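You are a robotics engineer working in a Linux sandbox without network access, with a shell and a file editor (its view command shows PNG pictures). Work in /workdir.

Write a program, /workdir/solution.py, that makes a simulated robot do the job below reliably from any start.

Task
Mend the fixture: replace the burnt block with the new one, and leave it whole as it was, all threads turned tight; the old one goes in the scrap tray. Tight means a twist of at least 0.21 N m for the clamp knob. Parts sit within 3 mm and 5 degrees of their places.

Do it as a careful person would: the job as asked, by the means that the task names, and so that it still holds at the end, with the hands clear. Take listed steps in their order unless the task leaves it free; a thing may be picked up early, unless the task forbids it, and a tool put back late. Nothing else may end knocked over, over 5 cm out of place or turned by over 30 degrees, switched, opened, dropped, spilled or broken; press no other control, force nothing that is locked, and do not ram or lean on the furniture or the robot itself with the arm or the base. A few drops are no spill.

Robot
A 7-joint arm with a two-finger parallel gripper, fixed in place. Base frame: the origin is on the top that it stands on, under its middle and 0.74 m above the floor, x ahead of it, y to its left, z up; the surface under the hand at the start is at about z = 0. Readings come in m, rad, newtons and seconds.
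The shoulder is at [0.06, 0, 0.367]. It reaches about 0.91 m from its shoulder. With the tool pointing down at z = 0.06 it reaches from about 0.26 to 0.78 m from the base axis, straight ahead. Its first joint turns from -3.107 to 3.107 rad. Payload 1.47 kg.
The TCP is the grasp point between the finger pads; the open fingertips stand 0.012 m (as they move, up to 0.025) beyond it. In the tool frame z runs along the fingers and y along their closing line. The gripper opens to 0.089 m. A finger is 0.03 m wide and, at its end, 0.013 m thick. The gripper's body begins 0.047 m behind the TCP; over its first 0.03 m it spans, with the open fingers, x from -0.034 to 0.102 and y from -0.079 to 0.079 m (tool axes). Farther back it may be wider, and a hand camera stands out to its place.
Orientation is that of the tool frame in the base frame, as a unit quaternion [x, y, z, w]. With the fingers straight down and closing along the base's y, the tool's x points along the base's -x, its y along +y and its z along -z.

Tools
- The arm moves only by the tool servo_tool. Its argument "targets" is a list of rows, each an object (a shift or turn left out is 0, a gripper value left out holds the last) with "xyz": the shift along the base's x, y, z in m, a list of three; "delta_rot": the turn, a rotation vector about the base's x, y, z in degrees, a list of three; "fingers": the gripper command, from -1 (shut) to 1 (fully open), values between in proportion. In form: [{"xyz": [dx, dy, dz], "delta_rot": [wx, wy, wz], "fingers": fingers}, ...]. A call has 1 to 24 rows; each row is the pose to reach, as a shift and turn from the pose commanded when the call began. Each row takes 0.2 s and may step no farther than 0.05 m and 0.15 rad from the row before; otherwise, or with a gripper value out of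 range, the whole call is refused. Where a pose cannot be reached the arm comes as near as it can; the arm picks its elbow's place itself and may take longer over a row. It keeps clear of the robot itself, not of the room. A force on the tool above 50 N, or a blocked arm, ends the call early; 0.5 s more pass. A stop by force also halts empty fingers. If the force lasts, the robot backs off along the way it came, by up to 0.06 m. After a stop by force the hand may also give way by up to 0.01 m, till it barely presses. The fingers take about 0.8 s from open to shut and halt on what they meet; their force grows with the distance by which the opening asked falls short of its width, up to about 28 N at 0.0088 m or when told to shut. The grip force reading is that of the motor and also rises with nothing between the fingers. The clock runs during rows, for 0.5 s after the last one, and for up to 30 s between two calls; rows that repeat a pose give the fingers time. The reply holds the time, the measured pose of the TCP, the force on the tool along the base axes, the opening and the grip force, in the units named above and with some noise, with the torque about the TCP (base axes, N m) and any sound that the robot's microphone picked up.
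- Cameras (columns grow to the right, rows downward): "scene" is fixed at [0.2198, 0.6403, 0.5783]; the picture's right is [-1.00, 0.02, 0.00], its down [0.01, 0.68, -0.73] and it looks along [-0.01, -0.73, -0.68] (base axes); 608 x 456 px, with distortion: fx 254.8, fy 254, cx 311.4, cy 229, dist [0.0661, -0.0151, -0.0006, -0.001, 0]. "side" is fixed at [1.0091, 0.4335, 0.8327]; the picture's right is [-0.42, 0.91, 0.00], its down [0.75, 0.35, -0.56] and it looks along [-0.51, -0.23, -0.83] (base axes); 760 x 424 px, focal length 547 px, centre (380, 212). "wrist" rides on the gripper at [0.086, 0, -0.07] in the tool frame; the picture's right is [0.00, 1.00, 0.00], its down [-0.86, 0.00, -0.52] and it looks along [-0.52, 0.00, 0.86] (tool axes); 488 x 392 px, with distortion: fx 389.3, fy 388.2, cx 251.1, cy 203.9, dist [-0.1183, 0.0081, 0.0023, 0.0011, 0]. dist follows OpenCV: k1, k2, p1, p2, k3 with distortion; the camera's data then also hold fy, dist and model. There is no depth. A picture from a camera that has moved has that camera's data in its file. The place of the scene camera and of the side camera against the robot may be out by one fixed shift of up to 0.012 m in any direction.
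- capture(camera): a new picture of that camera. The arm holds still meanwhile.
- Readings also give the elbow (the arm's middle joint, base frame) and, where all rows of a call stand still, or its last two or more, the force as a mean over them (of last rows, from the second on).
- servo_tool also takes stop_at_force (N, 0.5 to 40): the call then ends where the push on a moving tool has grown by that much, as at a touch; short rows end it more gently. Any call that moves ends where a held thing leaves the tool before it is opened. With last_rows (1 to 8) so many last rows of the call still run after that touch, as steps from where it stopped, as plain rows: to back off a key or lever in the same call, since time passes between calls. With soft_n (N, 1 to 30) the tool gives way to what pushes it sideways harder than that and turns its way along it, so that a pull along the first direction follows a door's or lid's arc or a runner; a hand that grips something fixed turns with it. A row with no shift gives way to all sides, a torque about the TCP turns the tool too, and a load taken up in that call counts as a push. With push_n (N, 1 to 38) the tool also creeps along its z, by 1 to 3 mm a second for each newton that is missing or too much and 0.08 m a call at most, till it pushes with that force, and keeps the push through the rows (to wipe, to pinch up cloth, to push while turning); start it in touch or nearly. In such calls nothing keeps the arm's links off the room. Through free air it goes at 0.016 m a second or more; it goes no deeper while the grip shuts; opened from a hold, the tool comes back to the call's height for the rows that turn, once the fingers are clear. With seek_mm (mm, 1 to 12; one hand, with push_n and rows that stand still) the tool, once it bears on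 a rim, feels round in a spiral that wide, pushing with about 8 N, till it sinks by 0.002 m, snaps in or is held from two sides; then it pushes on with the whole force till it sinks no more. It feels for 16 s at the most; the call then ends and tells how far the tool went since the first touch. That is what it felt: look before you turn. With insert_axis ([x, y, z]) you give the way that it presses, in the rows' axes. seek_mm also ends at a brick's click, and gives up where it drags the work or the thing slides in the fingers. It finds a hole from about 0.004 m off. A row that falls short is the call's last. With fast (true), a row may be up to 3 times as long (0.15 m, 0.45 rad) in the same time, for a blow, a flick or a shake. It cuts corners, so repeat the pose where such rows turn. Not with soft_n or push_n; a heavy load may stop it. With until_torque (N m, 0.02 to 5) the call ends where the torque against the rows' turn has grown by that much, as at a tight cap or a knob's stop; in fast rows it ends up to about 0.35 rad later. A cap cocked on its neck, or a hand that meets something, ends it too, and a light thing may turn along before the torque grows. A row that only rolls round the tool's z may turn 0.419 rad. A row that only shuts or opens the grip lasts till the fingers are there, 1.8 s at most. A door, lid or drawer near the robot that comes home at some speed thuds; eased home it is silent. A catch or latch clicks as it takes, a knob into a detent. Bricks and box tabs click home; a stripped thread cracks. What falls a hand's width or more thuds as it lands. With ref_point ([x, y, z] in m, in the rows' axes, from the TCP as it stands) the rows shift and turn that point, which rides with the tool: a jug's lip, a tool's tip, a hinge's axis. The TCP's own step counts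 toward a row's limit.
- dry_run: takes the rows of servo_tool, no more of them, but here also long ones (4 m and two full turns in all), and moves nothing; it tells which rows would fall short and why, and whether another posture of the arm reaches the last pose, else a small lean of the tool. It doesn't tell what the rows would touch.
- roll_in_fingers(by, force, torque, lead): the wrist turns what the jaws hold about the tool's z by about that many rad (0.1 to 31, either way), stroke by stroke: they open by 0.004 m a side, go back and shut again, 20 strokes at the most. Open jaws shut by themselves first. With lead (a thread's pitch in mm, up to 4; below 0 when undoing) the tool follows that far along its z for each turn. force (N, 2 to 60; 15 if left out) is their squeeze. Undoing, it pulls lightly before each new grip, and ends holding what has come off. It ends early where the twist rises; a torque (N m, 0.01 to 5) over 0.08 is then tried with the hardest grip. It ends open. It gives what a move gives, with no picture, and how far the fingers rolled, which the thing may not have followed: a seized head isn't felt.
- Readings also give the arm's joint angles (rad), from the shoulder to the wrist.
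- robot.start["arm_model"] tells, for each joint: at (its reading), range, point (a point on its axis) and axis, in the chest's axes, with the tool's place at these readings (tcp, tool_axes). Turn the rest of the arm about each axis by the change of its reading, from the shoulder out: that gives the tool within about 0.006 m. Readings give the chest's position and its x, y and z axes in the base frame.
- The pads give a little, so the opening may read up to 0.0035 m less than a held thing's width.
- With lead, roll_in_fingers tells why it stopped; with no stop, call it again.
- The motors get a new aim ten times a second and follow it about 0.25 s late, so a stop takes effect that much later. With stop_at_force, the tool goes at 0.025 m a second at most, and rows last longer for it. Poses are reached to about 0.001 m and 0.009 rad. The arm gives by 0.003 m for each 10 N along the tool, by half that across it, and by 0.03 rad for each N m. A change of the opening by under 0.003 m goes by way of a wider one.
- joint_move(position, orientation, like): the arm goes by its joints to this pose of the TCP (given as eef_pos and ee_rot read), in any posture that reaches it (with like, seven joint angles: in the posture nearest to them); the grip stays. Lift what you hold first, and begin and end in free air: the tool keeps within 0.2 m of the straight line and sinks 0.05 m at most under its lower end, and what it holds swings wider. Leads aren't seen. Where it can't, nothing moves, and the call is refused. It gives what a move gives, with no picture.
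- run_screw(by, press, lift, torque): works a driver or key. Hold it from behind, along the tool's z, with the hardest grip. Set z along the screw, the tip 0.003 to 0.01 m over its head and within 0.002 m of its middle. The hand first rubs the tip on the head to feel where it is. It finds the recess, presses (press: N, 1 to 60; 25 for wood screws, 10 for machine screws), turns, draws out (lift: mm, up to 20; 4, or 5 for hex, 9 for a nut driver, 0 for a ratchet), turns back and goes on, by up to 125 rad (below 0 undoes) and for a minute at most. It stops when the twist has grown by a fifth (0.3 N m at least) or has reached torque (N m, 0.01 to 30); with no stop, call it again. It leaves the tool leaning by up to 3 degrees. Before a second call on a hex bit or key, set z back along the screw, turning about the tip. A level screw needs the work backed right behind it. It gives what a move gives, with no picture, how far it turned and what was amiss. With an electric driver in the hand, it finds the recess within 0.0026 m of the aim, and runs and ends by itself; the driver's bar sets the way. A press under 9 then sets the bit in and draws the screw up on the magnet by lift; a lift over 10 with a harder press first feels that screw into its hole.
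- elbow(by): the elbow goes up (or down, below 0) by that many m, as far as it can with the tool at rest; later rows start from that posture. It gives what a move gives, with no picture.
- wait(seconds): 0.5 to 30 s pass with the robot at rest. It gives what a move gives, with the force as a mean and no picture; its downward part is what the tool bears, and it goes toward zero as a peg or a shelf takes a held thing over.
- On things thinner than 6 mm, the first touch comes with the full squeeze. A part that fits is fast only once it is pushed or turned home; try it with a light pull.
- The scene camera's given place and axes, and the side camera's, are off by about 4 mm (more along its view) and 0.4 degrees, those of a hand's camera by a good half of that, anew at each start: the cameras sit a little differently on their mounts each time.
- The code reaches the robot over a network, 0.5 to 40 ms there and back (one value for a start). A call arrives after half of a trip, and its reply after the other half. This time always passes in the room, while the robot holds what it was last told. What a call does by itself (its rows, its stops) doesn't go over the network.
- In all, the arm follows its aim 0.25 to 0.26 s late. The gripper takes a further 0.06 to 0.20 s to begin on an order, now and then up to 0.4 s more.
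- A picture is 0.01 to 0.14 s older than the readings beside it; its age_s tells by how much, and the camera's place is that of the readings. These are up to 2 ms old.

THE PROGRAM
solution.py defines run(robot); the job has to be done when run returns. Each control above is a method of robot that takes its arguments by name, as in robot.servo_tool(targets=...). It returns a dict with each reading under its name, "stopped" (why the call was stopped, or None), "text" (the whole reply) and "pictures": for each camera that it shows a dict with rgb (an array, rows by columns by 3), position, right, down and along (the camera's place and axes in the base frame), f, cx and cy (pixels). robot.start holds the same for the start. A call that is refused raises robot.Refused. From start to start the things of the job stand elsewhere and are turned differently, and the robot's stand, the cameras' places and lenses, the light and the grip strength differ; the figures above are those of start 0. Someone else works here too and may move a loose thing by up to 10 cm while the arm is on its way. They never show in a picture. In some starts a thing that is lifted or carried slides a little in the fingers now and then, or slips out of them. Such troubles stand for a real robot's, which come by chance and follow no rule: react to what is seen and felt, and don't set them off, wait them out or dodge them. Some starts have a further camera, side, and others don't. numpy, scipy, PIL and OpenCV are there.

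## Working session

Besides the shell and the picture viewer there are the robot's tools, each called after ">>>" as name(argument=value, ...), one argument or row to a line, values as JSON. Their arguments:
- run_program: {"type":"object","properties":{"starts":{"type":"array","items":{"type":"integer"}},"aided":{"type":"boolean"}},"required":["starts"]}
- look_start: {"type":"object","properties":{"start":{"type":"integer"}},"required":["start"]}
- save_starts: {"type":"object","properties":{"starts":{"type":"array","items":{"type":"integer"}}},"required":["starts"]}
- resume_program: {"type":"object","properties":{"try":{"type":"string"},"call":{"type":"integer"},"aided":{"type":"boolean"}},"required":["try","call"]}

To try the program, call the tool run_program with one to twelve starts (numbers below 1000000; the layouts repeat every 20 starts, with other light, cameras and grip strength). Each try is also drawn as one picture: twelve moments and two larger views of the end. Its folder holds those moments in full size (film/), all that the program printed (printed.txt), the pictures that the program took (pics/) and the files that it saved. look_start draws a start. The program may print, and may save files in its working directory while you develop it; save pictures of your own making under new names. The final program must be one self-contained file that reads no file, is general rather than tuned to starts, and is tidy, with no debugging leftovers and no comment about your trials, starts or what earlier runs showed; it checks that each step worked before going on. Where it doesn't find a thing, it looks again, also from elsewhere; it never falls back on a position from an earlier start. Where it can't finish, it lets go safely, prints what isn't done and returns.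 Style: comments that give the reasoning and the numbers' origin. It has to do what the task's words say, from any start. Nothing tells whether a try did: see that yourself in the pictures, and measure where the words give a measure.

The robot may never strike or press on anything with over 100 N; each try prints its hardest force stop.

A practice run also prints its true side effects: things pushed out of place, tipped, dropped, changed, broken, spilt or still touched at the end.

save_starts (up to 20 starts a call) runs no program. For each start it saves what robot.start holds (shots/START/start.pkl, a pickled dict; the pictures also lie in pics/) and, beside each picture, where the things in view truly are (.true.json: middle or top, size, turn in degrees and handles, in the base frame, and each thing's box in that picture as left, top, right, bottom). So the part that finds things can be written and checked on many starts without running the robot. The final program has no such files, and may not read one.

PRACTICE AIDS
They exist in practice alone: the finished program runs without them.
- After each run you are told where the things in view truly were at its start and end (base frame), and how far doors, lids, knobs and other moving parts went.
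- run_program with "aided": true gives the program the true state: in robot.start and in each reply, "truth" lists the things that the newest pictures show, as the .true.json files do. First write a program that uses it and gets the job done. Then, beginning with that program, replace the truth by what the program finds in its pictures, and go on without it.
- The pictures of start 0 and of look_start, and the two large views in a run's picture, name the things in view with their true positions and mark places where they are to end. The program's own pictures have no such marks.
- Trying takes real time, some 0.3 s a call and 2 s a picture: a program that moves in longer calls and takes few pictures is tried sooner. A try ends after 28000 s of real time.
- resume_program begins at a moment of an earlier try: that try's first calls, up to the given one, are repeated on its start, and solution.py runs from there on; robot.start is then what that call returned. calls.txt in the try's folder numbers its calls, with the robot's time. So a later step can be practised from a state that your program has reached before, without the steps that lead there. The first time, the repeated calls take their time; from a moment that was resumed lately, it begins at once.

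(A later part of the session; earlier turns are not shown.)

```bash
cd /workdir/dev; sed -n 1,330p p2_robot.py
```

```text
# ---------------------------------------------------------------- the arm's build

class Trouble(Exception):
    """A step went wrong in a way that a new look and a new try may mend."""


class Stuck(Exception):
    """The job can't go on."""


# From the robot's data sheet and arm model.
SHOULDER = np.array([0.06, 0.0, 0.367])
UPPER_ARM, FOREARM = 0.2977, 0.3512
WRIST_BACK, WRIST_ASIDE = 0.247, 0.076      # the wrist's centre, from the TCP
REACH = 0.635           # shoulder to wrist; the stretched arm has 0.649
FOLDED = 0.16           # the same, with the elbow 0.1 rad from its end
NEAREST = 0.21          # the TCP from the shoulder's axis; only low down can leaning fingers get nearer
TWIST = 2.65            # the last joint ends at 3.05 rad
FULL_OPENING = 0.089
HIGH = 0.37             # TCP height at which the fingertips are 8 cm over the leaflet, the tallest thing
# The robot's own column and the overhanging plate of its stand, the latter as the side camera shows it.
STAND = [box(320, 355, 0, 100, y=42), box(150, 150, 0, 450, x=60)]
# A mast stands on that plate's rear left corner. The arm's middle needs this much room from the mast's:
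# 25 mm for the mast, 60 mm for a link, and 40 mm that the controller keeps between them.
MAST, MAST_ROOM = np.array([-0.112, 0.17]), 0.125
# The hand as balls (x, y, z, radius; mm, tool frame): body, camera, side box, wrist.
HAND = np.array([(0, 0, -85, 46), (0, 48, -72, 32), (0, -48, -72, 32), (45, 0, -80, 36), (78, 0, -85, 34),
                 (92, 0, -58, 16), (-35, 0, -95, 35), (0, 0, -140, 52), (0, 0, -195, 55), (0, 0, -247, 60)]) * MM
# The forearm as balls (from the wrist toward the elbow, to the arm's right, radius; mm): it is cranked.
FOREARM_BALLS = np.array([(0, -10, 62), (0, 60, 67), (45, 55, 62), (90, 45, 60), (160, 20, 65)]) * MM


def bearing(point):
    return np.arctan2(point[1], point[0] - SHOULDER[0])


def radius(point):
    return norm(point[:2] - SHOULDER[:2])


def outward(point):
    return unit((point - SHOULDER) * (1, 1, 0))


def wrist_centre(T):
    along, out = T[:3, 2], outward(T[:3, 3])
    return T[:3, 3] - WRIST_BACK * along - WRIST_ASIDE * unit(out - along * (out @ along))


def elbow_above(wrist):
    """Where the elbow is when it is as high as it can be."""
    span = min(norm(wrist - SHOULDER), UPPER_ARM + FOREARM)
    way = unit(wrist - SHOULDER)
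    ahead = (UPPER_ARM ** 2 - FOREARM ** 2 + span ** 2) / (2 * span)
    return SHOULDER + ahead * way + np.sqrt(max(UPPER_ARM ** 2 - ahead ** 2, 0)) * unit(UP - way * way[2])


def forearm_centres(T):
    wrist = wrist_centre(T)
    back = unit(elbow_above(wrist) - wrist)
    return wrist + FOREARM_BALLS[:, :2] @ (back, unit(np.cross(back, T[:3, 2])))


def wrist_bend(T):
    """The tool's angle to the forearm's axis, in the arm's plane and across it.
    That axis dips 12.75 degrees more than the line from the elbow."""
    wrist = wrist_centre(T)
    out = outward(wrist)
    tool, forearm = (np.arctan2(-way[2], way @ out) for way in (T[:3, 2], wrist - elbow_above(wrist)))
    return tool - forearm - 12.75 * DEG, abs(np.arcsin(T[:3, 2] @ np.cross(UP, out)))


def mast_gap(T):
    return norm(np.linspace(elbow_above(wrist_centre(T)), T[:3, 3], 15)[:, :2] - MAST, axis=1).min() - MAST_ROOM


def stretch(T):
    return norm(wrist_centre(T) - SHOULDER)


def in_reach(T):
    """T, moved toward the shoulder's axis or away from it as far as the arm needs."""
    while stretch(T) > REACH and radius(T[:3, 3]) > 2 * NEAREST:
        T = pose(-2 * MM * outward(T[:3, 3])) @ T
    while stretch(T) < FOLDED:
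        T = pose(2 * MM * outward(T[:3, 3])) @ T
    return T


def lean_and_twist(T):
    """The tool's lean (a rotation vector, in axes that turn with the arm) and the last joint's angle."""
    local = (pose(turn=(0, 0, -bearing(T[:3, 3]))) @ T)[:3, :3]
    lean = unit(np.cross(-UP, local[:, 2])) * np.arccos(np.clip(-local[2, 2], -1, 1))
    return lean, wrapped(-heading(pose(turn=-lean)[:3, :3] @ local))


def tool_pose(point, twist, lean=(0, 0, 0)):
    """The inverse of lean_and_twist."""
    return level(*point[:2], bearing(point), point[2]) @ pose(turn=lean) @ pointing_down((0, 0, 0), np.pi - twist)


def backed_off(T, by):
    return T @ pose((0, 0, -by))


def straight(A, B, stride=0.03):
    """Poses from A to B (without A), close enough together to be rows of one move."""
    turn = turn_between(A, B)
    count = int(max(norm(B[:3, 3] - A[:3, 3]) / stride, norm(turn) / 0.12)) + 1
    return [nudged(A, np.r_[B[:3, 3] - A[:3, 3], turn] * (k + 1) / count) for k in range(count)]


def arc(A, B, twist, height, bulge):
    """Poses from A to B: up to the height, round the shoulder's axis, and down.
    The twist runs on from the last joint's reading, so that it never meets its end."""
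    def polar(T):
        return np.r_[bearing(T[:3, 3]), radius(T[:3, 3]), np.r_[lean_and_twist(T)]]

    start, end = polar(A), polar(B)
    start[-1] = twist + wrapped(start[-1] - twist)
    count = int(max(norm(B[:2, 3] - A[:2, 3]) / 0.02, abs(end[-1] - start[-1]) / 0.2, 2))
    straightens = wrist_bend(A)[0] * wrist_bend(B)[0] < 0      # with a sideways lean the wrist would flip there
    nearest = np.interp(height, (0.1, 0.3), (NEAREST, NEAREST + 0.06))      # higher up, the hand is beside the column
    corners = [A]
    for share in np.linspace(0, 1, count + 1):
        angle, far, *lean, twist = start + share * (end - start)
        if straightens:
            lean[0] = np.interp(share, (0, 0.3, 0.7, 1), (start[2], 0, 0, end[2]))
        far = max(far + bulge * np.sin(np.pi * share), nearest)
        point = np.array([SHOULDER[0] + far * np.cos(angle), far * np.sin(angle), height])
        corners.append(in_reach(tool_pose(point, twist, lean)))
    corners.append(B)
    return [T for a, b in zip(corners, corners[1:]) for T in straight(a, b)]


def finger_points(opening):
    """Points on both fingers; at the tips so close together that no wall of the tray fits between."""
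    tip, half = fingertip(opening) / MM, opening / 2 / MM
    finger = np.vstack([grid(np.linspace(-15, 15, 7), np.linspace(half, half + 13, 4), (tip,)),
                        grid((-15, 0, 15), (half, half + 13), (tip - 14,)),
                        grid((-16, 16), (half + 30,), (tip - 30, tip - 50))]) * MM
    return np.vstack([finger, finger * (1, -1, 1)])


class Arm:
    """The robot's controls, in terms of tool poses."""

    def __init__(self, robot):
        self.robot = robot
        self.note(robot.start)
        self.mount = inv(self.tool) @ camera_pose(robot.start['pictures']['wrist'])
        self.correction = np.eye(4)         # the true hand camera, in the frame of the stated one
        self.before = self.tool             # where the last move began
        self.grip = None                    # the held thing's pose in the tool frame

    def note(self, reply):
        self.reply = reply
        self.tool = pose(reply['eef_pos'], Rotation.from_quat(reply['ee_rot']).as_rotvec())
        self.opening = reply['width']
        self.joints = reply['joint angles']
        self.twist = self.joints[-1]
        return reply['stopped']

    def do(self, control, **arguments):
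        """Call a control; returns why it stopped, or None."""
        try:
            return self.note(getattr(self.robot, control)(**arguments))
        except self.robot.Refused as refusal:
            raise Trouble(f'{control} was refused: {refusal}')

    def view(self, picture):
        return View(picture, self.mount, self.correction, self.opening)

    def picture(self, camera):
        return self.robot.capture(camera=camera)['pictures'][camera]

    def follow(self, path, **options):
        """Run the poses as rows. They count from the measured pose, which makes up for any sag."""
        start = self.before = self.tool
        for first in range(0, len(path), 24):
            leg = path[first:first + 24]
            rows = [{'xyz': (T[:3, 3] - start[:3, 3]).tolist(), 'delta_rot': (turn_between(start, T) / DEG).tolist()}
                    for T in leg]
            stopped = self.do('servo_tool', targets=rows, **options)
            if stopped:
                return stopped
            start = leg[-1]
        return None

    def feel_to(self, goal, force):
        """A slow straight move that ends at a touch; says whether it did."""
        return bool(self.follow(straight(self.tool, goal, 5 * MM), stop_at_force=force))

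    def settle(self, goal, about=(0, 0, 0), force=6):
        """Bring a point of the tool frame to within 0.45 mm: a single move misses by up to 1 mm."""
        for _ in range(7):
            miss, askew = apply(goal, about) - apply(self.tool, about), norm(turn_between(self.tool, goal))
            if norm(miss[:2]) < 0.45 * MM and abs(miss[2]) < 0.8 * MM and askew < 0.6 * DEG:
                break
            if self.feel_to(goal, force):
                break

    def set_opening(self, opening):
        self.do('servo_tool', targets=[{'fingers': float(np.clip(2 * opening / FULL_OPENING - 1, -1, 1))}])

    def raise_elbow(self):
        """Clearances are reckoned with the elbow up; swung aside, it could meet the leaflet or a wall."""
        for allowed in (3 * MM, 15 * MM, 15 * MM):
            lack = elbow_above(wrist_centre(self.tool))[2] - self.reply['elbow'][2]
            if lack > allowed:
                self.do('elbow', by=float(lack + 3 * MM))

    def swing(self, T, like):
        """Go to T by the joints, in the posture nearest to these angles."""
        orientation = Rotation.from_matrix(T[:3, :3]).as_quat().tolist()
        self.do('joint_move', position=T[:3, 3].tolist(), orientation=orientation, like=np.array(like).tolist())


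# ---------------------------------------------------------------- the bench

class Thing:
    def __init__(self, name, shape, T=None):
        self.name, self.shape, self.pose = name, shape, T
        self.cramped = []       # places (xy) where it could be had only with a makeshift grip
        self.doubted = {}       # for each check, whether it held things up last time

    def in_doubt(self, check, passed):
        """A failed check calls for a fresh start. If it then fails again, the picture is at fault (the hand's
        shade dulls colours and edges), and the work goes on by feel."""
        self.doubted[check] = not passed and not self.doubted.get(check)
        return self.doubted[check]


PLAY = 10 * MM          # between each open finger and the thing
MAP_CELL = 5 * MM


class Bench:
    """What stands where, and how the hand gets about among it."""

    def __init__(self, robot):
        self.arm = Arm(robot)
        self.cameras = [name for name in robot.start['pictures'] if name != 'wrist']
        self.overviews = [View(robot.start['pictures'][name]) for name in self.cameras]
        self.overviews.append(self.arm.view(robot.start['pictures']['wrist']))
        self.outline = bench_outline(self.overviews)
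        self.frame = None                   # the pose of the fixture's base
        self.leaflet = Thing('leaflet', LEAFLET)
        self.tray = Thing('scrap tray', TRAY)
        self.knob = Thing('knob', KNOB)
        self.plate = Thing('guide plate', PLATE)
        self.burnt = Thing('burnt block', BURNT)
        self.sound = Thing('sound block', BLOCK)
        self.new = Thing('new block', BLOCK)
        self.parts = [self.knob, self.plate, self.burnt, self.sound, self.new]
        self.things = self.parts + [self.tray, self.leaflet]
        self.held = None
        self.free = np.zeros(bench_cells(MAP_CELL).shape[:2], bool)     # where bare mat was seen
        self.failed = []                    # tool poses that led to trouble

    # -- room

    def solids(self, things):
        """(solid, pose) of the fixture's base and of those things that lie at a known place."""
        placed = [(solid, thing.pose) for thing in things if thing.pose is not None and thing is not self.held
                  for solid in thing.shape.walls]
        return placed + [(solid, self.frame) for solid in FRAME if self.frame is not None]

    def clearance(self, poses, opening=None, empty=False):
        """Over these tool poses: the least gap at the fingers and the load, and that at the hand and forearm."""
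        fine = finger_points(self.arm.opening if opening is None else opening)
        if self.held and not empty:
            fine = np.vstack([fine, apply(self.arm.grip, self.held.shape.points)])
        centres = np.array([np.vstack([apply(T, fine), apply(T, HAND[:, :3]), forearm_centres(T)]) for T in poses])
        distance = centres[..., 2].copy()
        for solid, T in self.solids(self.things):
            distance = np.minimum(distance, solid.distance(apply(inv(T), centres)))
        hand = np.s_[:, :-len(FOREARM_BALLS)]       # the arm itself keeps its links off its stand
        for solid in STAND:
            distance[hand] = np.minimum(distance[hand], solid.distance(centres[hand]))
        room = distance[:, len(fine):] - np.r_[HAND[:, 3], FOREARM_BALLS[:, 2]]
        return distance[:, :len(fine)].min(), min(room.min(), *map(mast_gap, poses))

    def overhang(self, T):
        """How far the hand stands out over the bench's outline."""
        return (self.outline.distance(apply(T, HAND[:, :3])) + HAND[:, 3]).max()

    def effort(self, T, opening=None, gap=0.8 * MM, empty=False):
        """What speaks against a tool pose; infinite where it can't be taken."""
        lean, twist = lean_and_twist(T)
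        if not FOLDED < stretch(T) < REACH or abs(twist) > TWIST or (radius(T[:3, 3]) < NEAREST and T[2, 3] > 0.1):
            return np.inf
        fine, room = self.clearance([T], opening, empty)
        if fine < gap or room < 0:
            return np.inf
        tried = sum(1.5 * (1 - apart / 0.08) for F in self.failed       # what failed will fail close by, too
                    if (apart := norm(T[:3, 3] - F[:3, 3])) < 0.08 and norm(turn_between(T, F)) < 20 * DEG)
        # A sideways lean uses up travel of the last joint; with the wrist nearly straight, it may flip it over.
        bend, sideways = wrist_bend(T)
        flips = sideways > max(8 * DEG, 3 * bend) or bend < 0 and norm(lean) > 15 * DEG
        return (0.1 * abs(twist - self.arm.twist) + max(abs(twist) + 1.2 * sideways - 2, 0) + norm(lean) + 1.5 * flips
                + max(1 - room / (30 * MM), 0) + max(self.overhang(T) / 0.1, 0) + tried)

    def travel(self, goal):
        """Go there by the lowest clear way: what slips from low down stays upright and near."""
        arm = self.arm
        ends = min(*self.clearance([arm.tool, goal]), 15 * MM) - 1.5 * MM
        lowest = max(arm.tool[2, 3], goal[2, 3])
        heights = [lowest + by for by in (0, 0.02, 0.04, 0.07, 0.12, 0.2) if lowest + by < HIGH] + [max(HIGH, lowest)]
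        bulges = {bulge: abs(bulge) / 2 for bulge in (0, -0.03, -0.06, 0.06, -0.14, 0.14)}
        if self.held:                   # keep it 10 cm in from the bench's edge
            for bulge in bulges:
                way = np.array(arc(arm.tool, goal, arm.twist, lowest, bulge))[:, :3, 3]
                bulges[bulge] += max(self.outline.distance(way).max() + 0.1, 0)
        ways = sorted(itertools.product(heights, bulges), key=lambda way: way[0] + bulges[way[1]])
        paths = (arc(arm.tool, goal, arm.twist, *way) for way in ways)
        if norm(goal[:3, 3] - arm.tool[:3, 3]) < 0.12 and norm(turn_between(arm.tool, goal)) < 15 * DEG:
            paths = itertools.chain([straight(arm.tool, goal)], paths)
        path, widest = None, min(ends, 5 * MM)
        for way in paths:               # the first that is as clear as its ends; failing that, the clearest
            gap = min(self.clearance(way))
            if gap >= widest:
                path, widest = way, gap
                if gap >= ends:
                    break
        stopped = self.go_along(path + [goal]) if path else 'no way there is clear'     # a last row to come to rest
        self.check_load()
        if stopped or norm(arm.tool[:3, 3] - goal[:3, 3]) > 6 * MM or norm(turn_between(arm.tool, goal)) > 3 * DEG:
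```

```bash
cd /workdir/dev; sed -n 330,620p p2_robot.py
```

```text
        if stopped or norm(arm.tool[:3, 3] - goal[:3, 3]) > 6 * MM or norm(turn_between(arm.tool, goal)) > 3 * DEG:
            self.failed.append(goal)
            if not path:
                self.step_out()
            raise Trouble(f'the hand did not get to {goal[:3, 3].round(3)}: {stopped or "it fell short"}')
        arm.raise_elbow()

    def go_along(self, path):
        """A wall may stand at the mat's edge, 2 cm beyond the outline: from near there on, the hand feels its way."""
        arm = self.arm
        for outside, leg in itertools.groupby(path, lambda T: self.overhang(T) > 15 * MM):
            stopped = arm.follow(list(leg), **({'stop_at_force': 10} if outside else {}))
            if stopped:
                self.check_load()
                arm.feel_to(straight(arm.tool, arm.before, 0.02)[0], 15)
                return stopped
        return None

    def step_out(self):
        """Hemmed in, the hand goes a few centimetres to where it has most room."""
        arm = self.arm
        least = min(*self.clearance([arm.tool]), 5 * MM) - 1.5 * MM
        ways = [straight(arm.tool, in_reach(pose(step) @ arm.tool), 0.01)
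                for step in grid((-40, 0, 40), (-40, 0, 40), (15,)) * MM]
        ways = [way for way in ways if min(self.clearance(way)) > least]
        self.go_along(max(ways, key=lambda way: sum(self.clearance(way[-1:])), default=[]))

    def rise(self):
        """Up to where nothing is in the way. Close to its column the arm first goes outward; close to
        the mast it can't rise far, so there it also goes ahead, once the fingers are higher than the leaflet."""
        arm = self.arm
        point = arm.tool[:3, 3]
        if radius(point) < 0.28 and point[2] < 0.25:
            way_out = straight(arm.tool, pose((0.3 - radius(point)) * outward(point) + 0.04 * UP) @ arm.tool)
            if min(self.clearance(way_out)) > 0:
                arm.follow(way_out)
        lack = max(HIGH - arm.tool[2, 3], 0)
        goals = [in_reach(pose((ahead, 0, lack)) @ arm.tool) for ahead in np.arange(0, 0.3, 0.02)]
        goal = next((T for T in goals if mast_gap(T) > 0), goals[0])
        if goal is not goals[0]:
            arm.follow(straight(arm.tool, raised(arm.tool, max(lack - 0.07, 0))))
        arm.follow(straight(arm.tool, goal))
        self.check_load()

    def unwind(self, limit):
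        """Joints 5 and 7, or 1 and 3, can get wound against each other till one has no travel left.
        Straight moves don't undo that; a move by the joints, high over the bench, does."""
        arm = self.arm
        twist = np.clip(lean_and_twist(arm.tool)[1], -2, 2)
        if abs(arm.joints[4]) > max(limit, 2):
            self.rise()
            for lean in (0, 30, 50):        # the straighter the wrist ends, the less the tool strays on the way
                with contextlib.suppress(Trouble):
                    if arm.tool[2, 3] > HIGH - 0.1 and abs(arm.joints[4]) > 2:
                        goal = in_reach(tool_pose(arm.tool[:3, 3], twist, (0, -lean * DEG, 0)))
                        arm.swing(goal, [*arm.joints[:4], 0, 1 - lean * DEG, twist])
            self.check_load()
        if abs(arm.joints[2]) > limit:
            self.travel(tool_pose(self.over_bench(0.41), twist))     # the upper arm is plumb there: nothing else moves
            arm.swing(arm.tool, [bearing(arm.tool[:3, 3]), 0, 0, *arm.joints[3:]])

    def check_load(self):
        """Notice an empty hand, and note that the thing is to be sought below it."""
        if self.held and (self.arm.opening < 8 * MM or self.arm.reply['grasp_force'] < 2):
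            self.lose()

    def lose(self):
        thing, self.held = self.held, None
        T = self.arm.tool @ self.arm.grip
        back = (self.arm.before - self.arm.tool)[:2, 3]         # the arm runs on some 6 cm before it stops
        thing.pose = thing.shape.resting(level(0, 0, heading(T)), T[:2, 3] + unit(back) * min(norm(back), 0.06))
        raise Trouble(f'the {thing.name} has slipped out of the fingers')

    # -- looking

    def look(self, at=None):
        """A picture of the hand camera; whatever else is known to be there may hide edges of the thing looked at."""
        view = self.arm.view(self.arm.picture('wrist'))
        if self.held and self.held is not at:
            view.cover(self.held.shape.solids, view.tool @ self.arm.grip)
        if not self.held:
            self.free |= bench_map([view], 'mat', 0, MAP_CELL)
            self.free &= ~bench_map([view], 'orange', 0.01, MAP_CELL) & ~bench_map([view], 'red', 0.01, MAP_CELL)
        if at and at is not self.held:
            view.screens += self.solids([thing for thing in self.things if thing is not at])
        return view

    def viewpoint(self, point, distance, unlike=()):
        """Go where the point shows just above the fingers (24 degrees off the tool's axis, from the camera),
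        that far beyond the TCP; and from another side than in the given views."""
        camera = self.arm.mount[:3, 3]

        def aimed(twist, lean, far):
            beside = camera[0] - (far - camera[2]) * np.tan(24 * DEG)
            return tool_pose(point, twist, (0, -lean * DEG, 0)) @ pose((-beside, 0, -far))

        def effort(T):
            alike = sum(norm(turn_between(view.tool, T)) < 70 * DEG for view in unlike)
            return self.effort(T, gap=15 * MM) + 5 * norm(T[:3, 3] - point) + alike

        leans = (0, 12, 25, 40) if radius(point) > 0.3 else (0, 12, -15, -30)       # degrees outward
        best = min((aimed(twist, lean, distance + farther) for lean in leans for farther in (0, 0.05, 0.15)
                    for twist in [self.arm.twist, *np.arange(-150, 151, 30) * DEG]), key=effort)
        if effort(best) == np.inf:
            raise Trouble(f'there is no room to look at {point.round(3)}')
        self.travel(best)

    def lookalikes(self, thing, view):
        """The pixels of other things that have this one's colour, and of the leaflet, which pictures every part."""
        others = {'orange': [self.burnt, self.sound, self.new], 'black': [self.burnt]}
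        mask = np.zeros_like(view.open)
        for other in others.get(thing.shape.colours[0][0], []) + [self.leaflet]:
            if other is not thing and other is not self.held and other.pose is not None:
                mask |= view.silhouette(other.shape.solids, other.pose, grow=2)
        return mask

    def recognise(self, thing, views, guess):
        """The likeness and pose of the best match in the pictures, starting from the guess."""
        shape = thing.shape

        def fitted(T):
            T = fit_at_rest(shape, views, T)
            taken = any(other.pose is not None and norm(other.pose[:3, 3] - T[:3, 3]) < 8 * MM
                        for other in self.parts if other is not thing and other.shape.solids is shape.solids)
            borne = -6 < shape.lowest(T) / MM < STUD_TOP + 15        # neither sunk nor afloat, as far as one view tells
            score = likeness(shape, views, T) if borne and not taken else 0
            score *= 0.6 if wrong_face(shape, views, T) else 1
            return score, T

        def plausible(match):
            """An underside has few edges and fits easily; things mostly stand upright, and on something."""
            score, T = match
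            return score * (1 + 0.2 * (tilt(T) < 30 * DEG) + 0.1 * (abs(shape.off_floor(T)) < MM))

        matches = [fitted(guess)]
        if matches[0][0] < SURE:
            for blob, point in blobs(views[-1], shape, self.lookalikes(thing, views[-1])):
                covers = [fit_blob(shape, views[-1], blob, point, rest, any_height=True) for rest in shape.rests]
                matches += [fitted(T) for overlap, T in covers if overlap > 0.5]
        score, T = max(matches, key=plausible)
        if 0.2 < score < SURE and shape is PLATE:       # its cross edges, 6 to 12 mm apart, can be taken for each other
            matches += [fitted(T @ pose((along * MM, 0, 0))) for along in (-16, -8, 8, 16)]
        score, T = max(matches, key=plausible)
        if 0.2 < score < SURE:          # it may lean on something
            matches += [fitted(nudged(T, np.r_[0, 0, 0, sign * 17 * DEG * T[:3, axis]], shape.middle))
                        for axis in range(3) if abs(T[2, axis]) < 0.8 for sign in (1, -1)]
        score, T = max(matches, key=plausible)
        if shape.marks.size and (tilt(T) > 45 * DEG or 0.2 < score < SURE):
            matches.append(fitted(T @ shape.upended))
        score, T = max(matches, key=plausible)
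        swapped = thing.pose is not None and T[:3, 0] @ thing.pose[:3, 0] < 0      # both ends look alike: keep them
        return score, T @ level(0, 0, np.pi * swapped)

    def over_bench(self, far):
        """The point high over the bench, that far from the shoulder's axis, that is farthest from its edges."""
        points = [apply(level(SHOULDER[0], 0, angle), (far, 0, HIGH)) for angle in np.arange(-110, 111, 5) * DEG]
        return min(points, key=self.outline.distance)

    def sweep(self):
        """Look over the whole bench from high up; yields the new views from each place."""
        self.rise()
        for far in (0.45, 0.32, 0.62):
            views = self.ring_of_views(self.over_bench(far), HIGH)
            yield views + [View(self.arm.picture(name)) for name in self.cameras]

    def guesses(self, thing):
        """Where to seek a thing: where it was, then round there from higher up, then everywhere."""
        def seen_in(views):
            return sightings(thing.shape, views, lambda view: self.lookalikes(thing, view))[:3]

        if thing.pose is not None:
            yield thing.pose
            self.viewpoint(thing.pose[:3, 3], 0.3)
            yield from seen_in([self.look()])
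        for views in self.sweep():
            yield from seen_in(views)

    def locate(self, thing):
        """Find the thing and measure it from close by; returns the views that show it.
        One view tells its height poorly, so unless it plainly lies flat on a floor, two are taken."""
        shape = thing.shape
        distance = 0.17 if thing is self.tray else 0.13 if thing is self.plate else 0.10
        if self.arm.opening < 0.05:         # shut fingers would hide it
            self.arm.set_opening(0.06)
        for T in self.guesses(thing):
            views = []
            for _ in range(3):
                aim = apply(T, shape.middle)
                try:
                    self.viewpoint(aim, distance, unlike=views[-1:])
                except Trouble:
                    break
                views = views[-1:] + [self.look(thing)]
                score, T = self.recognise(thing, views[-1:], T)
                if score < FAINT:
                    break
                centred = norm(apply(T, shape.middle) - aim) < 30 * MM
                flat = tilt(T) < 1 * DEG and (shape.is_round or abs(shape.off_floor(T)) < 0.5 * MM)
                if score >= SURE and centred and flat:
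                    thing.pose = T
                    return views[-1:]
                if len(views) == 2:
                    score, both = self.recognise(thing, views, T)
                    if score >= LIKELY:
                        thing.pose = both
                        return views
        raise Stuck(f'the {thing.name} is nowhere to be seen')

    def survey(self):
        """Find everything before anything is taken apart."""
        self.arm.set_opening(FULL_OPENING)
        self.rise()
        self.arm.raise_elbow()
        self.unwind(0.7)
        for views in itertools.chain([self.overviews], self.sweep()):
            score, T = max((find_fixture(view) for view in views), key=lambda match: match[0])
            if score > 0.6 and self.survey_from(T):
                break
        else:
            raise Stuck('the fixture is nowhere to be seen')
        self.calibrate()
        for thing in (self.tray, self.new):
            found = sightings(thing.shape, self.overviews, lambda view: view.silhouette(FIXTURE.solids, self.frame, 6))
            thing.pose = found[0] if found else None
            if thing.pose is None:
                self.locate(thing)

    def ring_of_views(self, centre, height, aside=0.0):
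        """Four views, a quarter turn apart. aside (m) shifts them toward the camera's side, and to the
        left and right in turn: without that, a roll of the camera would pass for a turn of the thing."""
        views = []
        for k, twist in enumerate(np.array([-135, -45, 45, 135]) * DEG * (1 if self.arm.twist < 0 else -1)):
            T = in_reach(tool_pose(np.r_[centre[:2], height], twist) @ pose((aside, aside * (-1) ** k, 0)))
            while min(self.clearance([T])) < 15 * MM and T[2, 3] < HIGH:
                T = in_reach(raised(T, 0.02))
            self.travel(T)
            views.append(self.look())
        return views

    def survey_from(self, guess):
        """Look all round from above the supposed fixture; says whether it is the fixture."""
        views = self.ring_of_views(guess[:3, 3], HIGH)
        score, T = max((find_fixture(view) for view in views[:2]), key=lambda match: match[0])
        T = fit_pose(FIXTURE, views, T, LYING_FLAT)
        self.overviews = self.overviews + views
        self.outline = bench_outline(self.overviews)
        if score < 0.6:
            return False
        self.frame = T
        self.plate.pose, self.knob.pose = self.seat(PLATE_SEAT), self.seat(KNOB_SEAT)
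        self.leaflet.pose = fit_pose(LEAFLET, views, find_leaflet(self.overviews, T)[1], LYING_FLAT)
        return True

    def seat(self, height, x=0):
        return self.frame @ pose((x * MM, 0, height * MM))

    def calibrate(self):
        """Fit the fixture and the camera's true mount together: the mount's error turns with the hand."""
        views = self.ring_of_views(self.frame[:3, 3], 0.17, 0.035)
        for view in views:
            view.screens += [(solid, self.knob.pose) for solid in KNOB.solids]

        def model(x):
            self.arm.correction = pose(x[6:9], x[9:])
            for view in views:
                view.pose = view.given @ self.arm.correction
            return nudged(self.frame, x)

        mount_error = (3 * MM,) * 3 + (0.5 * DEG,) * 3      # a little over the stated 2 mm and 0.2 degrees
        self.frame = fit_edges(FIXTURE, views, model, LYING_FLAT + mount_error, (12, 9, 6, 4, 3, 2, 2))
        if agreement(FIXTURE, views, self.frame) < 0.5:
            raise Trouble('the fixture could not be measured')
        self.plate.pose, self.knob.pose = self.seat(PLATE_SEAT), self.seat(KNOB_SEAT)
        orange = {x: self.orange_in_window(views, x) for x in (-POCKET_X, POCKET_X)}
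        self.pocket = min(orange, key=orange.get)
        if orange[self.pocket] > 0.3 or orange[-self.pocket] < 0.5:
            raise Trouble('it is not plain which block is burnt')
        self.burnt.pose, self.sound.pose = self.seat(POCKET_FLOOR, self.pocket), self.seat(POCKET_FLOOR, -self.pocket)

    def orange_in_window(self, views, x):
        points = apply(self.seat(POCKET_FLOOR + 20, x), grid(np.linspace(-9, 9, 5), (-3, 0, 3), (0,)) * MM)
        seen, orange = np.hstack([np.array(view.sample('orange', points)) & view.shows(points) for view in views])
        return orange.sum() / max(seen.sum(), 1)
```

```bash
cd /workdir/dev; sed -n 1,340p p1_vision.py
```

```text
"""Mend the test fixture: swap its burnt block for the new one.

The order is the leaflet's, first backwards and then forwards: knob off, guide
plate off, burnt block into the scrap tray, new block in, plate on, knob tight.

Things are found by colour, then measured by fitting their edges to pictures of
the hand camera, which is first calibrated on the bolted-down fixture. Whatever
is loose is looked at again just before it is gripped, measured again in the
fingers before it is fitted, and checked after it is let go.

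Units are metres and radians. A pose is a 4 x 4 matrix; a thing's own frame
lies in the middle of its foot, with x along its length and z up.
"""
import contextlib
import itertools

import cv2
import numpy as np
from numpy.linalg import inv, norm
from scipy.spatial import ConvexHull, cKDTree
from scipy.spatial.transform import Rotation

MM = 1e-3
DEG = np.pi / 180
UP = np.array([0.0, 0.0, 1.0])


# ---------------------------------------------------------------- poses

def pose(xyz=(0, 0, 0), turn=(0, 0, 0)):
    """The pose of a shift and a rotation vector."""
    T = np.eye(4)
    T[:3, :3] = cv2.Rodrigues(np.array(turn, float))[0]
    T[:3, 3] = xyz
    return T


def level(x, y, yaw, z=0.0):
    return pose((x, y, z), (0, 0, yaw))


def pointing_down(xyz, yaw):
    """A tool pose with the fingers down; the camera looks along the heading yaw."""
    return pose(xyz, (0, 0, yaw)) @ pose(turn=(0, np.pi, 0))


def apply(T, points):
    return np.asarray(points) @ T[:3, :3].T + T[:3, 3]


def raised(T, by):
    return pose((0, 0, by)) @ T


def nudged(T, step, about=(0, 0, 0)):
    """T shifted and turned along the base axes, about a point of its own frame."""
    centre = apply(T, about)
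    return pose(centre + step[:3], step[3:6]) @ pose(-centre) @ T


def turn_between(A, B):
    return Rotation.from_matrix(B[:3, :3] @ A[:3, :3].T).as_rotvec()


def heading(T):
    return np.arctan2(T[1, 0], T[0, 0])


def tilt(T):
    return np.arccos(np.clip(T[2, 2], -1, 1))


def wrapped(angle, period=2 * np.pi):
    return (angle + period / 2) % period - period / 2


def unit(v):
    return v / np.maximum(norm(v, axis=-1, keepdims=True), 1e-12)


def grid(*axes):
    return np.array(list(itertools.product(*axes)), float)


# ---------------------------------------------------------------- shapes

class Solid:
    """A convex body, given by its corners in millimetres."""

    def __init__(self, corners):
        self.corners = np.array(corners, float) * MM
        self.planes = np.unique(ConvexHull(self.corners).equations.round(7), axis=0)

    def distance(self, points):
        """A lower bound on the distance of points from it; negative inside."""
        return (points @ self.planes[:, :3].T + self.planes[:, 3]).max(-1)

    def blocks(self, points, eye, behind=False):
        """Which points it hides from the eye (with behind: or is the backdrop of)."""
        height = points @ self.planes[:, :3].T + self.planes[:, 3] + 0.1 * MM
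        rate = unit(eye - points) @ self.planes[:, :3].T
        rate[np.abs(rate) < 1e-9] = 1e-9
        cut = -height / rate
        enter = np.where(rate < 0, cut, -np.inf).max(1)
        leave = np.where(rate > 0, cut, np.inf).min(1)
        return leave > (enter if behind else np.maximum(enter, 0))


def box(length, width, z0, z1, x=0, y=0):
    return Solid(grid((x - length / 2, x + length / 2), (y - width / 2, y + width / 2), (z0, z1)))


def circle(diameter, z, sides=24):
    angle = np.arange(sides) * 2 * np.pi / sides
    return np.c_[diameter / 2 * np.cos(angle), diameter / 2 * np.sin(angle), np.full(sides, z)]


def turned(*rings):
    """A body of revolution from (diameter, height) pairs."""
    return Solid(np.vstack([circle(d, z) for d, z in rings]))


def rectangle(length, width, z, x=0):
    return np.array([(x + i * length / 2, j * width / 2, z) for i, j in ((-1, -1), (1, -1), (1, 1), (-1, 1))])


def along_loop(corners, spacing):
    """Evenly spaced points on a closed polygon, and its direction at each."""
    sides = np.roll(corners, -1, 0) - corners
    ends = np.cumsum(norm(sides, axis=1))
    at = np.arange(spacing / 2, ends[-1], spacing)
    k = np.searchsorted(ends, at)
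    way = unit(sides)[k]
    return corners[k] + sides[k] - way * (ends[k] - at)[:, None], way


class Shape:
    """A thing as convex solids, plus the creases (closed loops, mm) that show on it.

    colours: for each solid, the colours that it may show; the first of all is the thing's own.
    handle: the box (mm) that the pads may bear on. tips: the fingertips' height (mm) over
    its foot in the proper grip. rests: the turns (degrees) in which it can come to lie.
    floors: the heights (mm) at which it is expected to. tint: weights of red, green and blue
    that set it off from all round it. walls: its true build, if it is hollow. marks: patches
    (mm) on its top that look alike, and tell the top from the underside.
    """

    def __init__(self, colours, solids, creases=(), is_round=False, handle=None, tips=0, rests=(), floors=(0,),
                 tint=None, walls=None, marks=()):
        self.colours, self.solids, self.is_round = [names.split() for names in colours], solids, is_round
        self.tint, self.walls, self.marks = tint, walls or solids, np.array(marks) * MM
        self.upended = pose((0, 0, solids[0].corners[:, 2].max()), (np.pi, 0, 0))   # leaves its body in place
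        self.creases = [np.array(loop) * MM for loop in creases]
        self.corners = np.vstack([s.corners for s in solids])
        self.middle = (self.corners.min(0) + self.corners.max(0)) / 2
        self.size = np.ptp(self.corners, axis=0)
        self.tips, self.floors = tips * MM, floors
        self.rests = [np.eye(4)] + [pose(turn=np.array(turn) * DEG) for turn in rests]
        # Corners alone would let the stud pass through the middle of the long plate.
        spread = grid(np.linspace(-1, 1, 15), (-1, 0, 1), (0,)) * np.ptp(solids[0].corners, axis=0) / 2
        self.points = self.corners if is_round else np.vstack([self.corners, spread])
        if handle:
            self.handle = grid(*np.linspace(handle.corners.min(0), handle.corners.max(0), 5).T)

    def lowest(self, T):
        return apply(T, self.corners)[:, 2].min()

    def off_floor(self, T):
        """How far it is over the nearest of its floors."""
        return min(self.lowest(T) - np.array(self.floors) * MM, key=abs)

    def resting(self, T, xy):
        """The pose T, shifted so that it lies on the bench with its middle at xy."""
        return pose((*(xy - apply(T, self.middle)[:2]), -self.lowest(T))) @ T

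    def edges(self, view, T):
        """Points of the edges that the view should show, the edges' directions, and which are on the outline."""
        to_camera = inv(view.pose) @ T
        eye = inv(to_camera)[:3, 3]
        spacing = 3 * norm(eye - self.middle) / view.focal[0]       # about every third pixel
        points, ways = [], []
        for solid in self.solids:
            q = apply(to_camera, solid.corners)
            rim = cv2.convexHull((q[:, :2] / np.maximum(q[:, 2:], 1e-3)).astype('f'), returnPoints=False)
            p, w = along_loop(solid.corners[rim.ravel()], spacing)
            keep = np.ones(len(p), bool)
            for other in self.solids:
                if other is not solid:      # a part's outline hardly shows against the part itself
                    keep &= ~other.blocks(p, eye, behind=bool(self.colours))
            points.append(p[keep])
            ways.append(w[keep])
        outline = cKDTree(view.pixels(apply(T, np.vstack(points))))
        for loop in self.creases:
            p, w = along_loop(loop, spacing)
            keep = outline.query(view.pixels(apply(T, p)))[0] > 4   # closer edges blur into one
            for solid in self.solids:
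                if solid.distance(loop).max() > -0.5 * MM:          # a recess is not hidden by its host
                    keep &= ~solid.blocks(p, eye)
            points.append(p[keep])
            ways.append(w[keep])
        points, ways = np.vstack(points), np.vstack(ways)
        keep = view.shows(apply(T, points))
        return points[keep], ways[keep], (np.arange(len(points)) < outline.n)[keep]


# The parts' sizes (mm) were measured in pictures of the hand camera.
POCKET_X = 52           # both pockets, from the stud
POCKET_FLOOR = 16       # the top of the base
RIM_TOP = 21
PLATE_SEAT = 30         # the plate lies on the blocks' shoulders and the stud's collar
KNOB_SEAT = 42
STUD_TOP = 54
THREAD_START = 49.5     # height of the knob's foot when it rests on the first turn
PITCH = 1.25            # an M8 stud
BRIDGE = 56             # between the plate's two recesses, which are 34 mm wide and 5 mm deep
TRAY_FLOOR = 4

BASE = box(188, 88, 0, POCKET_FLOOR)
STUD = turned((8, 0), (8, STUD_TOP))
FRAME = [BASE, STUD, turned((16, 0), (16, PLATE_SEAT))] + [box(54, 40, 0, RIM_TOP, x) for x in (-POCKET_X, POCKET_X)]
PATCH = grid(*[np.linspace(-1, 1, 9)] * 2, (0,))
PINS = [centre + 1.8 * PATCH for centre in grid(np.linspace(-12.5, 12.5, 6), (-6, 6), (20.3,))]
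# On a block the fingertips must stay above its pocket's rim, 5 mm over its foot.
BLOCK_BUILD = dict(
    solids=[box(44, 30, 0, 14),
            Solid(np.vstack([rectangle(32, 20, 14), rectangle(32, 20, 18.5), rectangle(29, 17, 20)]))],
    creases=[rectangle(44, 30, z) for z in (0, 14)] + [rectangle(14, 30, x, 7)[:, ::-1] for x in (-22, 22)],
    handle=box(44, 30, 0, 14), tips=6.8, rests=[(90, 0, 0), (0, 90, 0), (180, 0, 0)], tint=(0.4, 0.8, -1.2), marks=PINS)
BLOCK = Shape(['orange', 'orange'], floors=(0, POCKET_FLOOR), **BLOCK_BUILD)
BURNT = Shape(['orange black', 'black'], floors=(0, TRAY_FLOOR, POCKET_FLOOR), **BLOCK_BUILD)
RECESS_SIDES = [((x, 18, 12) + 4 * PATCH) * (1, side, 1) for x in (-66, -52, -38, 38, 52, 66) for side in (-1, 1)]
PLATE = Shape(['white'], [box(174, 54, 0, 12)],
              [loop for z in (0, 12) for loop in (rectangle(174, 54, z), circle(9.8, z))]
              + [rectangle(33, 21, z, x) for x in (-POCKET_X, POCKET_X) for z in (0, 7)],
              handle=box(30, 54, 0, 12), tips=2, rests=[(0, 90, 0)], floors=(0, PLATE_SEAT), marks=RECESS_SIDES)
KNOB = Shape(['black', 'black'], [turned((20, 0), (20, 17)), turned((32, 17), (32, 27.4), (18, 29.4), (2, 30))],
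             is_round=True, handle=box(10, 10, 15, 28), tips=10, rests=[(90, 0, 0), (70, 0, 0), (180, 0, 0)])
TRAY = Shape(['red white orange black'],
             [Solid(np.vstack([rectangle(*size, z) for z in (0, 27.5) for size in ((128.5, 99), (119, 108.5))]))],
             tint=(1, -1, 0), walls=[box(130, 110, 0, TRAY_FLOOR)] + [box(5, 110, 0, 28, x=x) for x in (-62.5, 62.5)]
             + [box(130, 5, 0, 28, y=y) for y in (-52.5, 52.5)])
TRAY_FACE = grid(np.linspace(-58, 58, 9), np.linspace(-48, 48, 9), (TRAY_FLOOR,)) * MM
FIXTURE = Shape([], [BASE, box(174, 54, PLATE_SEAT, KNOB_SEAT)],
                [rectangle(174, 54, KNOB_SEAT)]
                + [rectangle(33, 21, PLATE_SEAT + 7, x) for x in (-POCKET_X, POCKET_X)])
# The leaflet is a board that leans back by 30 degrees over its foot; its front faces -y.
LEAFLET = Shape([], [Solid([(x, y, z) for x in (-210, 210) for y, z in ((-97, 0), (-93, 0), (54, 265), (58, 263))]),
                     box(420, 193, 0, 3)])


def fingertip(opening):
    """How far the fingertips stand beyond the TCP (felt on the bench at six openings)."""
    return np.interp(opening, np.array([0, 18, 31, 53, 71, 89]) * MM,
                     np.array([24.3, 25.2, 24.9, 22.9, 18.6, 12.4]) * MM)


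def finger_solids(opening):
    """Each finger's pad, with the 1.5 mm next to it that lie in its shadow, and its wider links (tool frame)."""
    tip, half = fingertip(opening) / MM, opening / 2 / MM
    return [solid for side in (-1, 1) for solid in (
        box(32, 15.5, tip - 60, tip, y=side * (half + 6.25)),
        box(36, 30, tip - 65, tip - 28, y=side * (half + 19)))]


# ---------------------------------------------------------------- pictures

def camera_pose(picture):
    T = np.eye(4)
    T[:3, :3] = Rotation.from_matrix(np.array([picture[k] for k in ('right', 'down', 'along')]).T).as_matrix()
    T[:3, 3] = picture['position']
    return T


def colour_masks(rgb):
    """Sort the pixels by colour, with the green bench mat as white balance and grey card."""
    smooth = cv2.GaussianBlur(rgb.astype('f'), (0, 0), 1.0) + 4
    ratios = np.log(smooth[..., 1:2] / smooth[..., ::2])            # log G/R and log G/B
    greenish = (ratios.mean(2) > 0.05) & (ratios[..., 0] > 0.03) & (np.abs(ratios[..., 1] - 0.07) < 0.13)
    mat_ratios, mat_light = np.array([0.14, 0.07]), 140.0           # the mat in neutral light
    if greenish.mean() > 0.02:
        mat_ratios = np.median(ratios[greenish], axis=0)
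        mat_light = np.median(smooth[..., 1][greenish])
    a, b = np.moveaxis(ratios - mat_ratios, 2, 0)                   # the mat is at 0, grey at (-0.13, -0.07)
    light = smooth.max(2) / mat_light
    mat = (a + b > -0.9 * mat_ratios.mean()) & (a > -0.09) & (np.abs(b) < 0.12) & (light > 0.3)
    blue = (b < -0.17) & (a > 0.02) & (light > 0.3)
    red, green, blue_part = np.exp(-a - 0.14), 1.0, np.exp(-b - 0.07)
    hue = (red - green) / np.maximum(red - blue_part, 1e-3)         # yellow 0.1, orange 0.45, red 1
    vivid = red - np.minimum(blue_part, green) > 0.25 * red
    grey = ~mat & ~blue & ~vivid
    relief = np.abs(light - cv2.blur(light, (9, 9)))
    return {'mat': mat, 'white': grey & (light > 0.72), 'black': grey & (light <= 0.72),
            'orange': vivid & (hue > 0.27) & (hue < 0.72),
            'red': vivid & (hue > 0.8) & (red > 1.3),
            'print': ~mat & (cv2.dilate(relief, np.ones((15, 15), np.uint8)) > 0.15)}


class View:
    """A picture with its camera. For the hand camera also the tool's pose and the fingers."""

    def __init__(self, picture, mount=None, correction=None, opening=0.0):
        self.rgb = np.asarray(picture['rgb'])[..., :3]
        self.height, self.width = self.rgb.shape[:2]
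        self.focal = np.array([picture['f'], picture.get('fy', picture['f'])], float)
        self.centre = np.array([picture['cx'], picture['cy']], float)
        self.lens = np.array(picture.get('dist', np.zeros(5)), float)
        self.given = self.pose = camera_pose(picture)
        self.masks = colour_masks(self.rgb)
        self.screens = []                                           # (solid, pose) of all that hides edges
        self.open = np.ones((self.height, self.width), bool)        # where the hand is not in the way
        if mount is not None:
            self.pose = self.given @ correction
            self.tool = self.given @ inv(mount)
            self.cover(finger_solids(opening), self.tool)

    def cover(self, solids, T):
        """Leave out what these solids, right in front of the lens, hide."""
        self.screens += [(solid, T) for solid in solids]
        self.open &= ~self.silhouette(solids, T, grow=5)

    def lens_pixels(self, q):
        """Pixels of points in the camera's frame (OpenCV's lens model)."""
        x, y = np.moveaxis(q[..., :2] / np.maximum(q[..., 2:], 1e-3), -1, 0)
        k1, k2, p1, p2, k3 = self.lens
        # The polynomial folds back far outside the picture, so it is held at the corners' radius.
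        r2 = np.minimum(x * x + y * y, 1.3 * np.sum((self.centre / self.focal) ** 2))
        gain = 1 + r2 * (k1 + r2 * (k2 + r2 * k3))
        bent = np.stack([x * gain + 2 * p1 * x * y + p2 * (r2 + 2 * x * x),
                         y * gain + 2 * p2 * x * y + p1 * (r2 + 2 * y * y)], -1)
        return np.clip(bent * self.focal + self.centre, -4000, 4000)

    def pixels(self, points):
        return self.lens_pixels(apply(inv(self.pose), points))

    def point_at(self, pixel, z):
        """Where a pixel's ray meets the height z; None if it doesn't."""
        matrix = np.array([[self.focal[0], 0, self.centre[0]], [0, self.focal[1], self.centre[1]], [0, 0, 1]])
        flat = cv2.undistortPoints(np.array([[pixel]], float), matrix, self.lens).ravel()
        ray = self.pose[:3, :3] @ np.r_[flat, 1]
        return self.pose[:3, 3] + ray * (z - self.pose[2, 3]) / ray[2] if ray[2] < -0.1 else None
```

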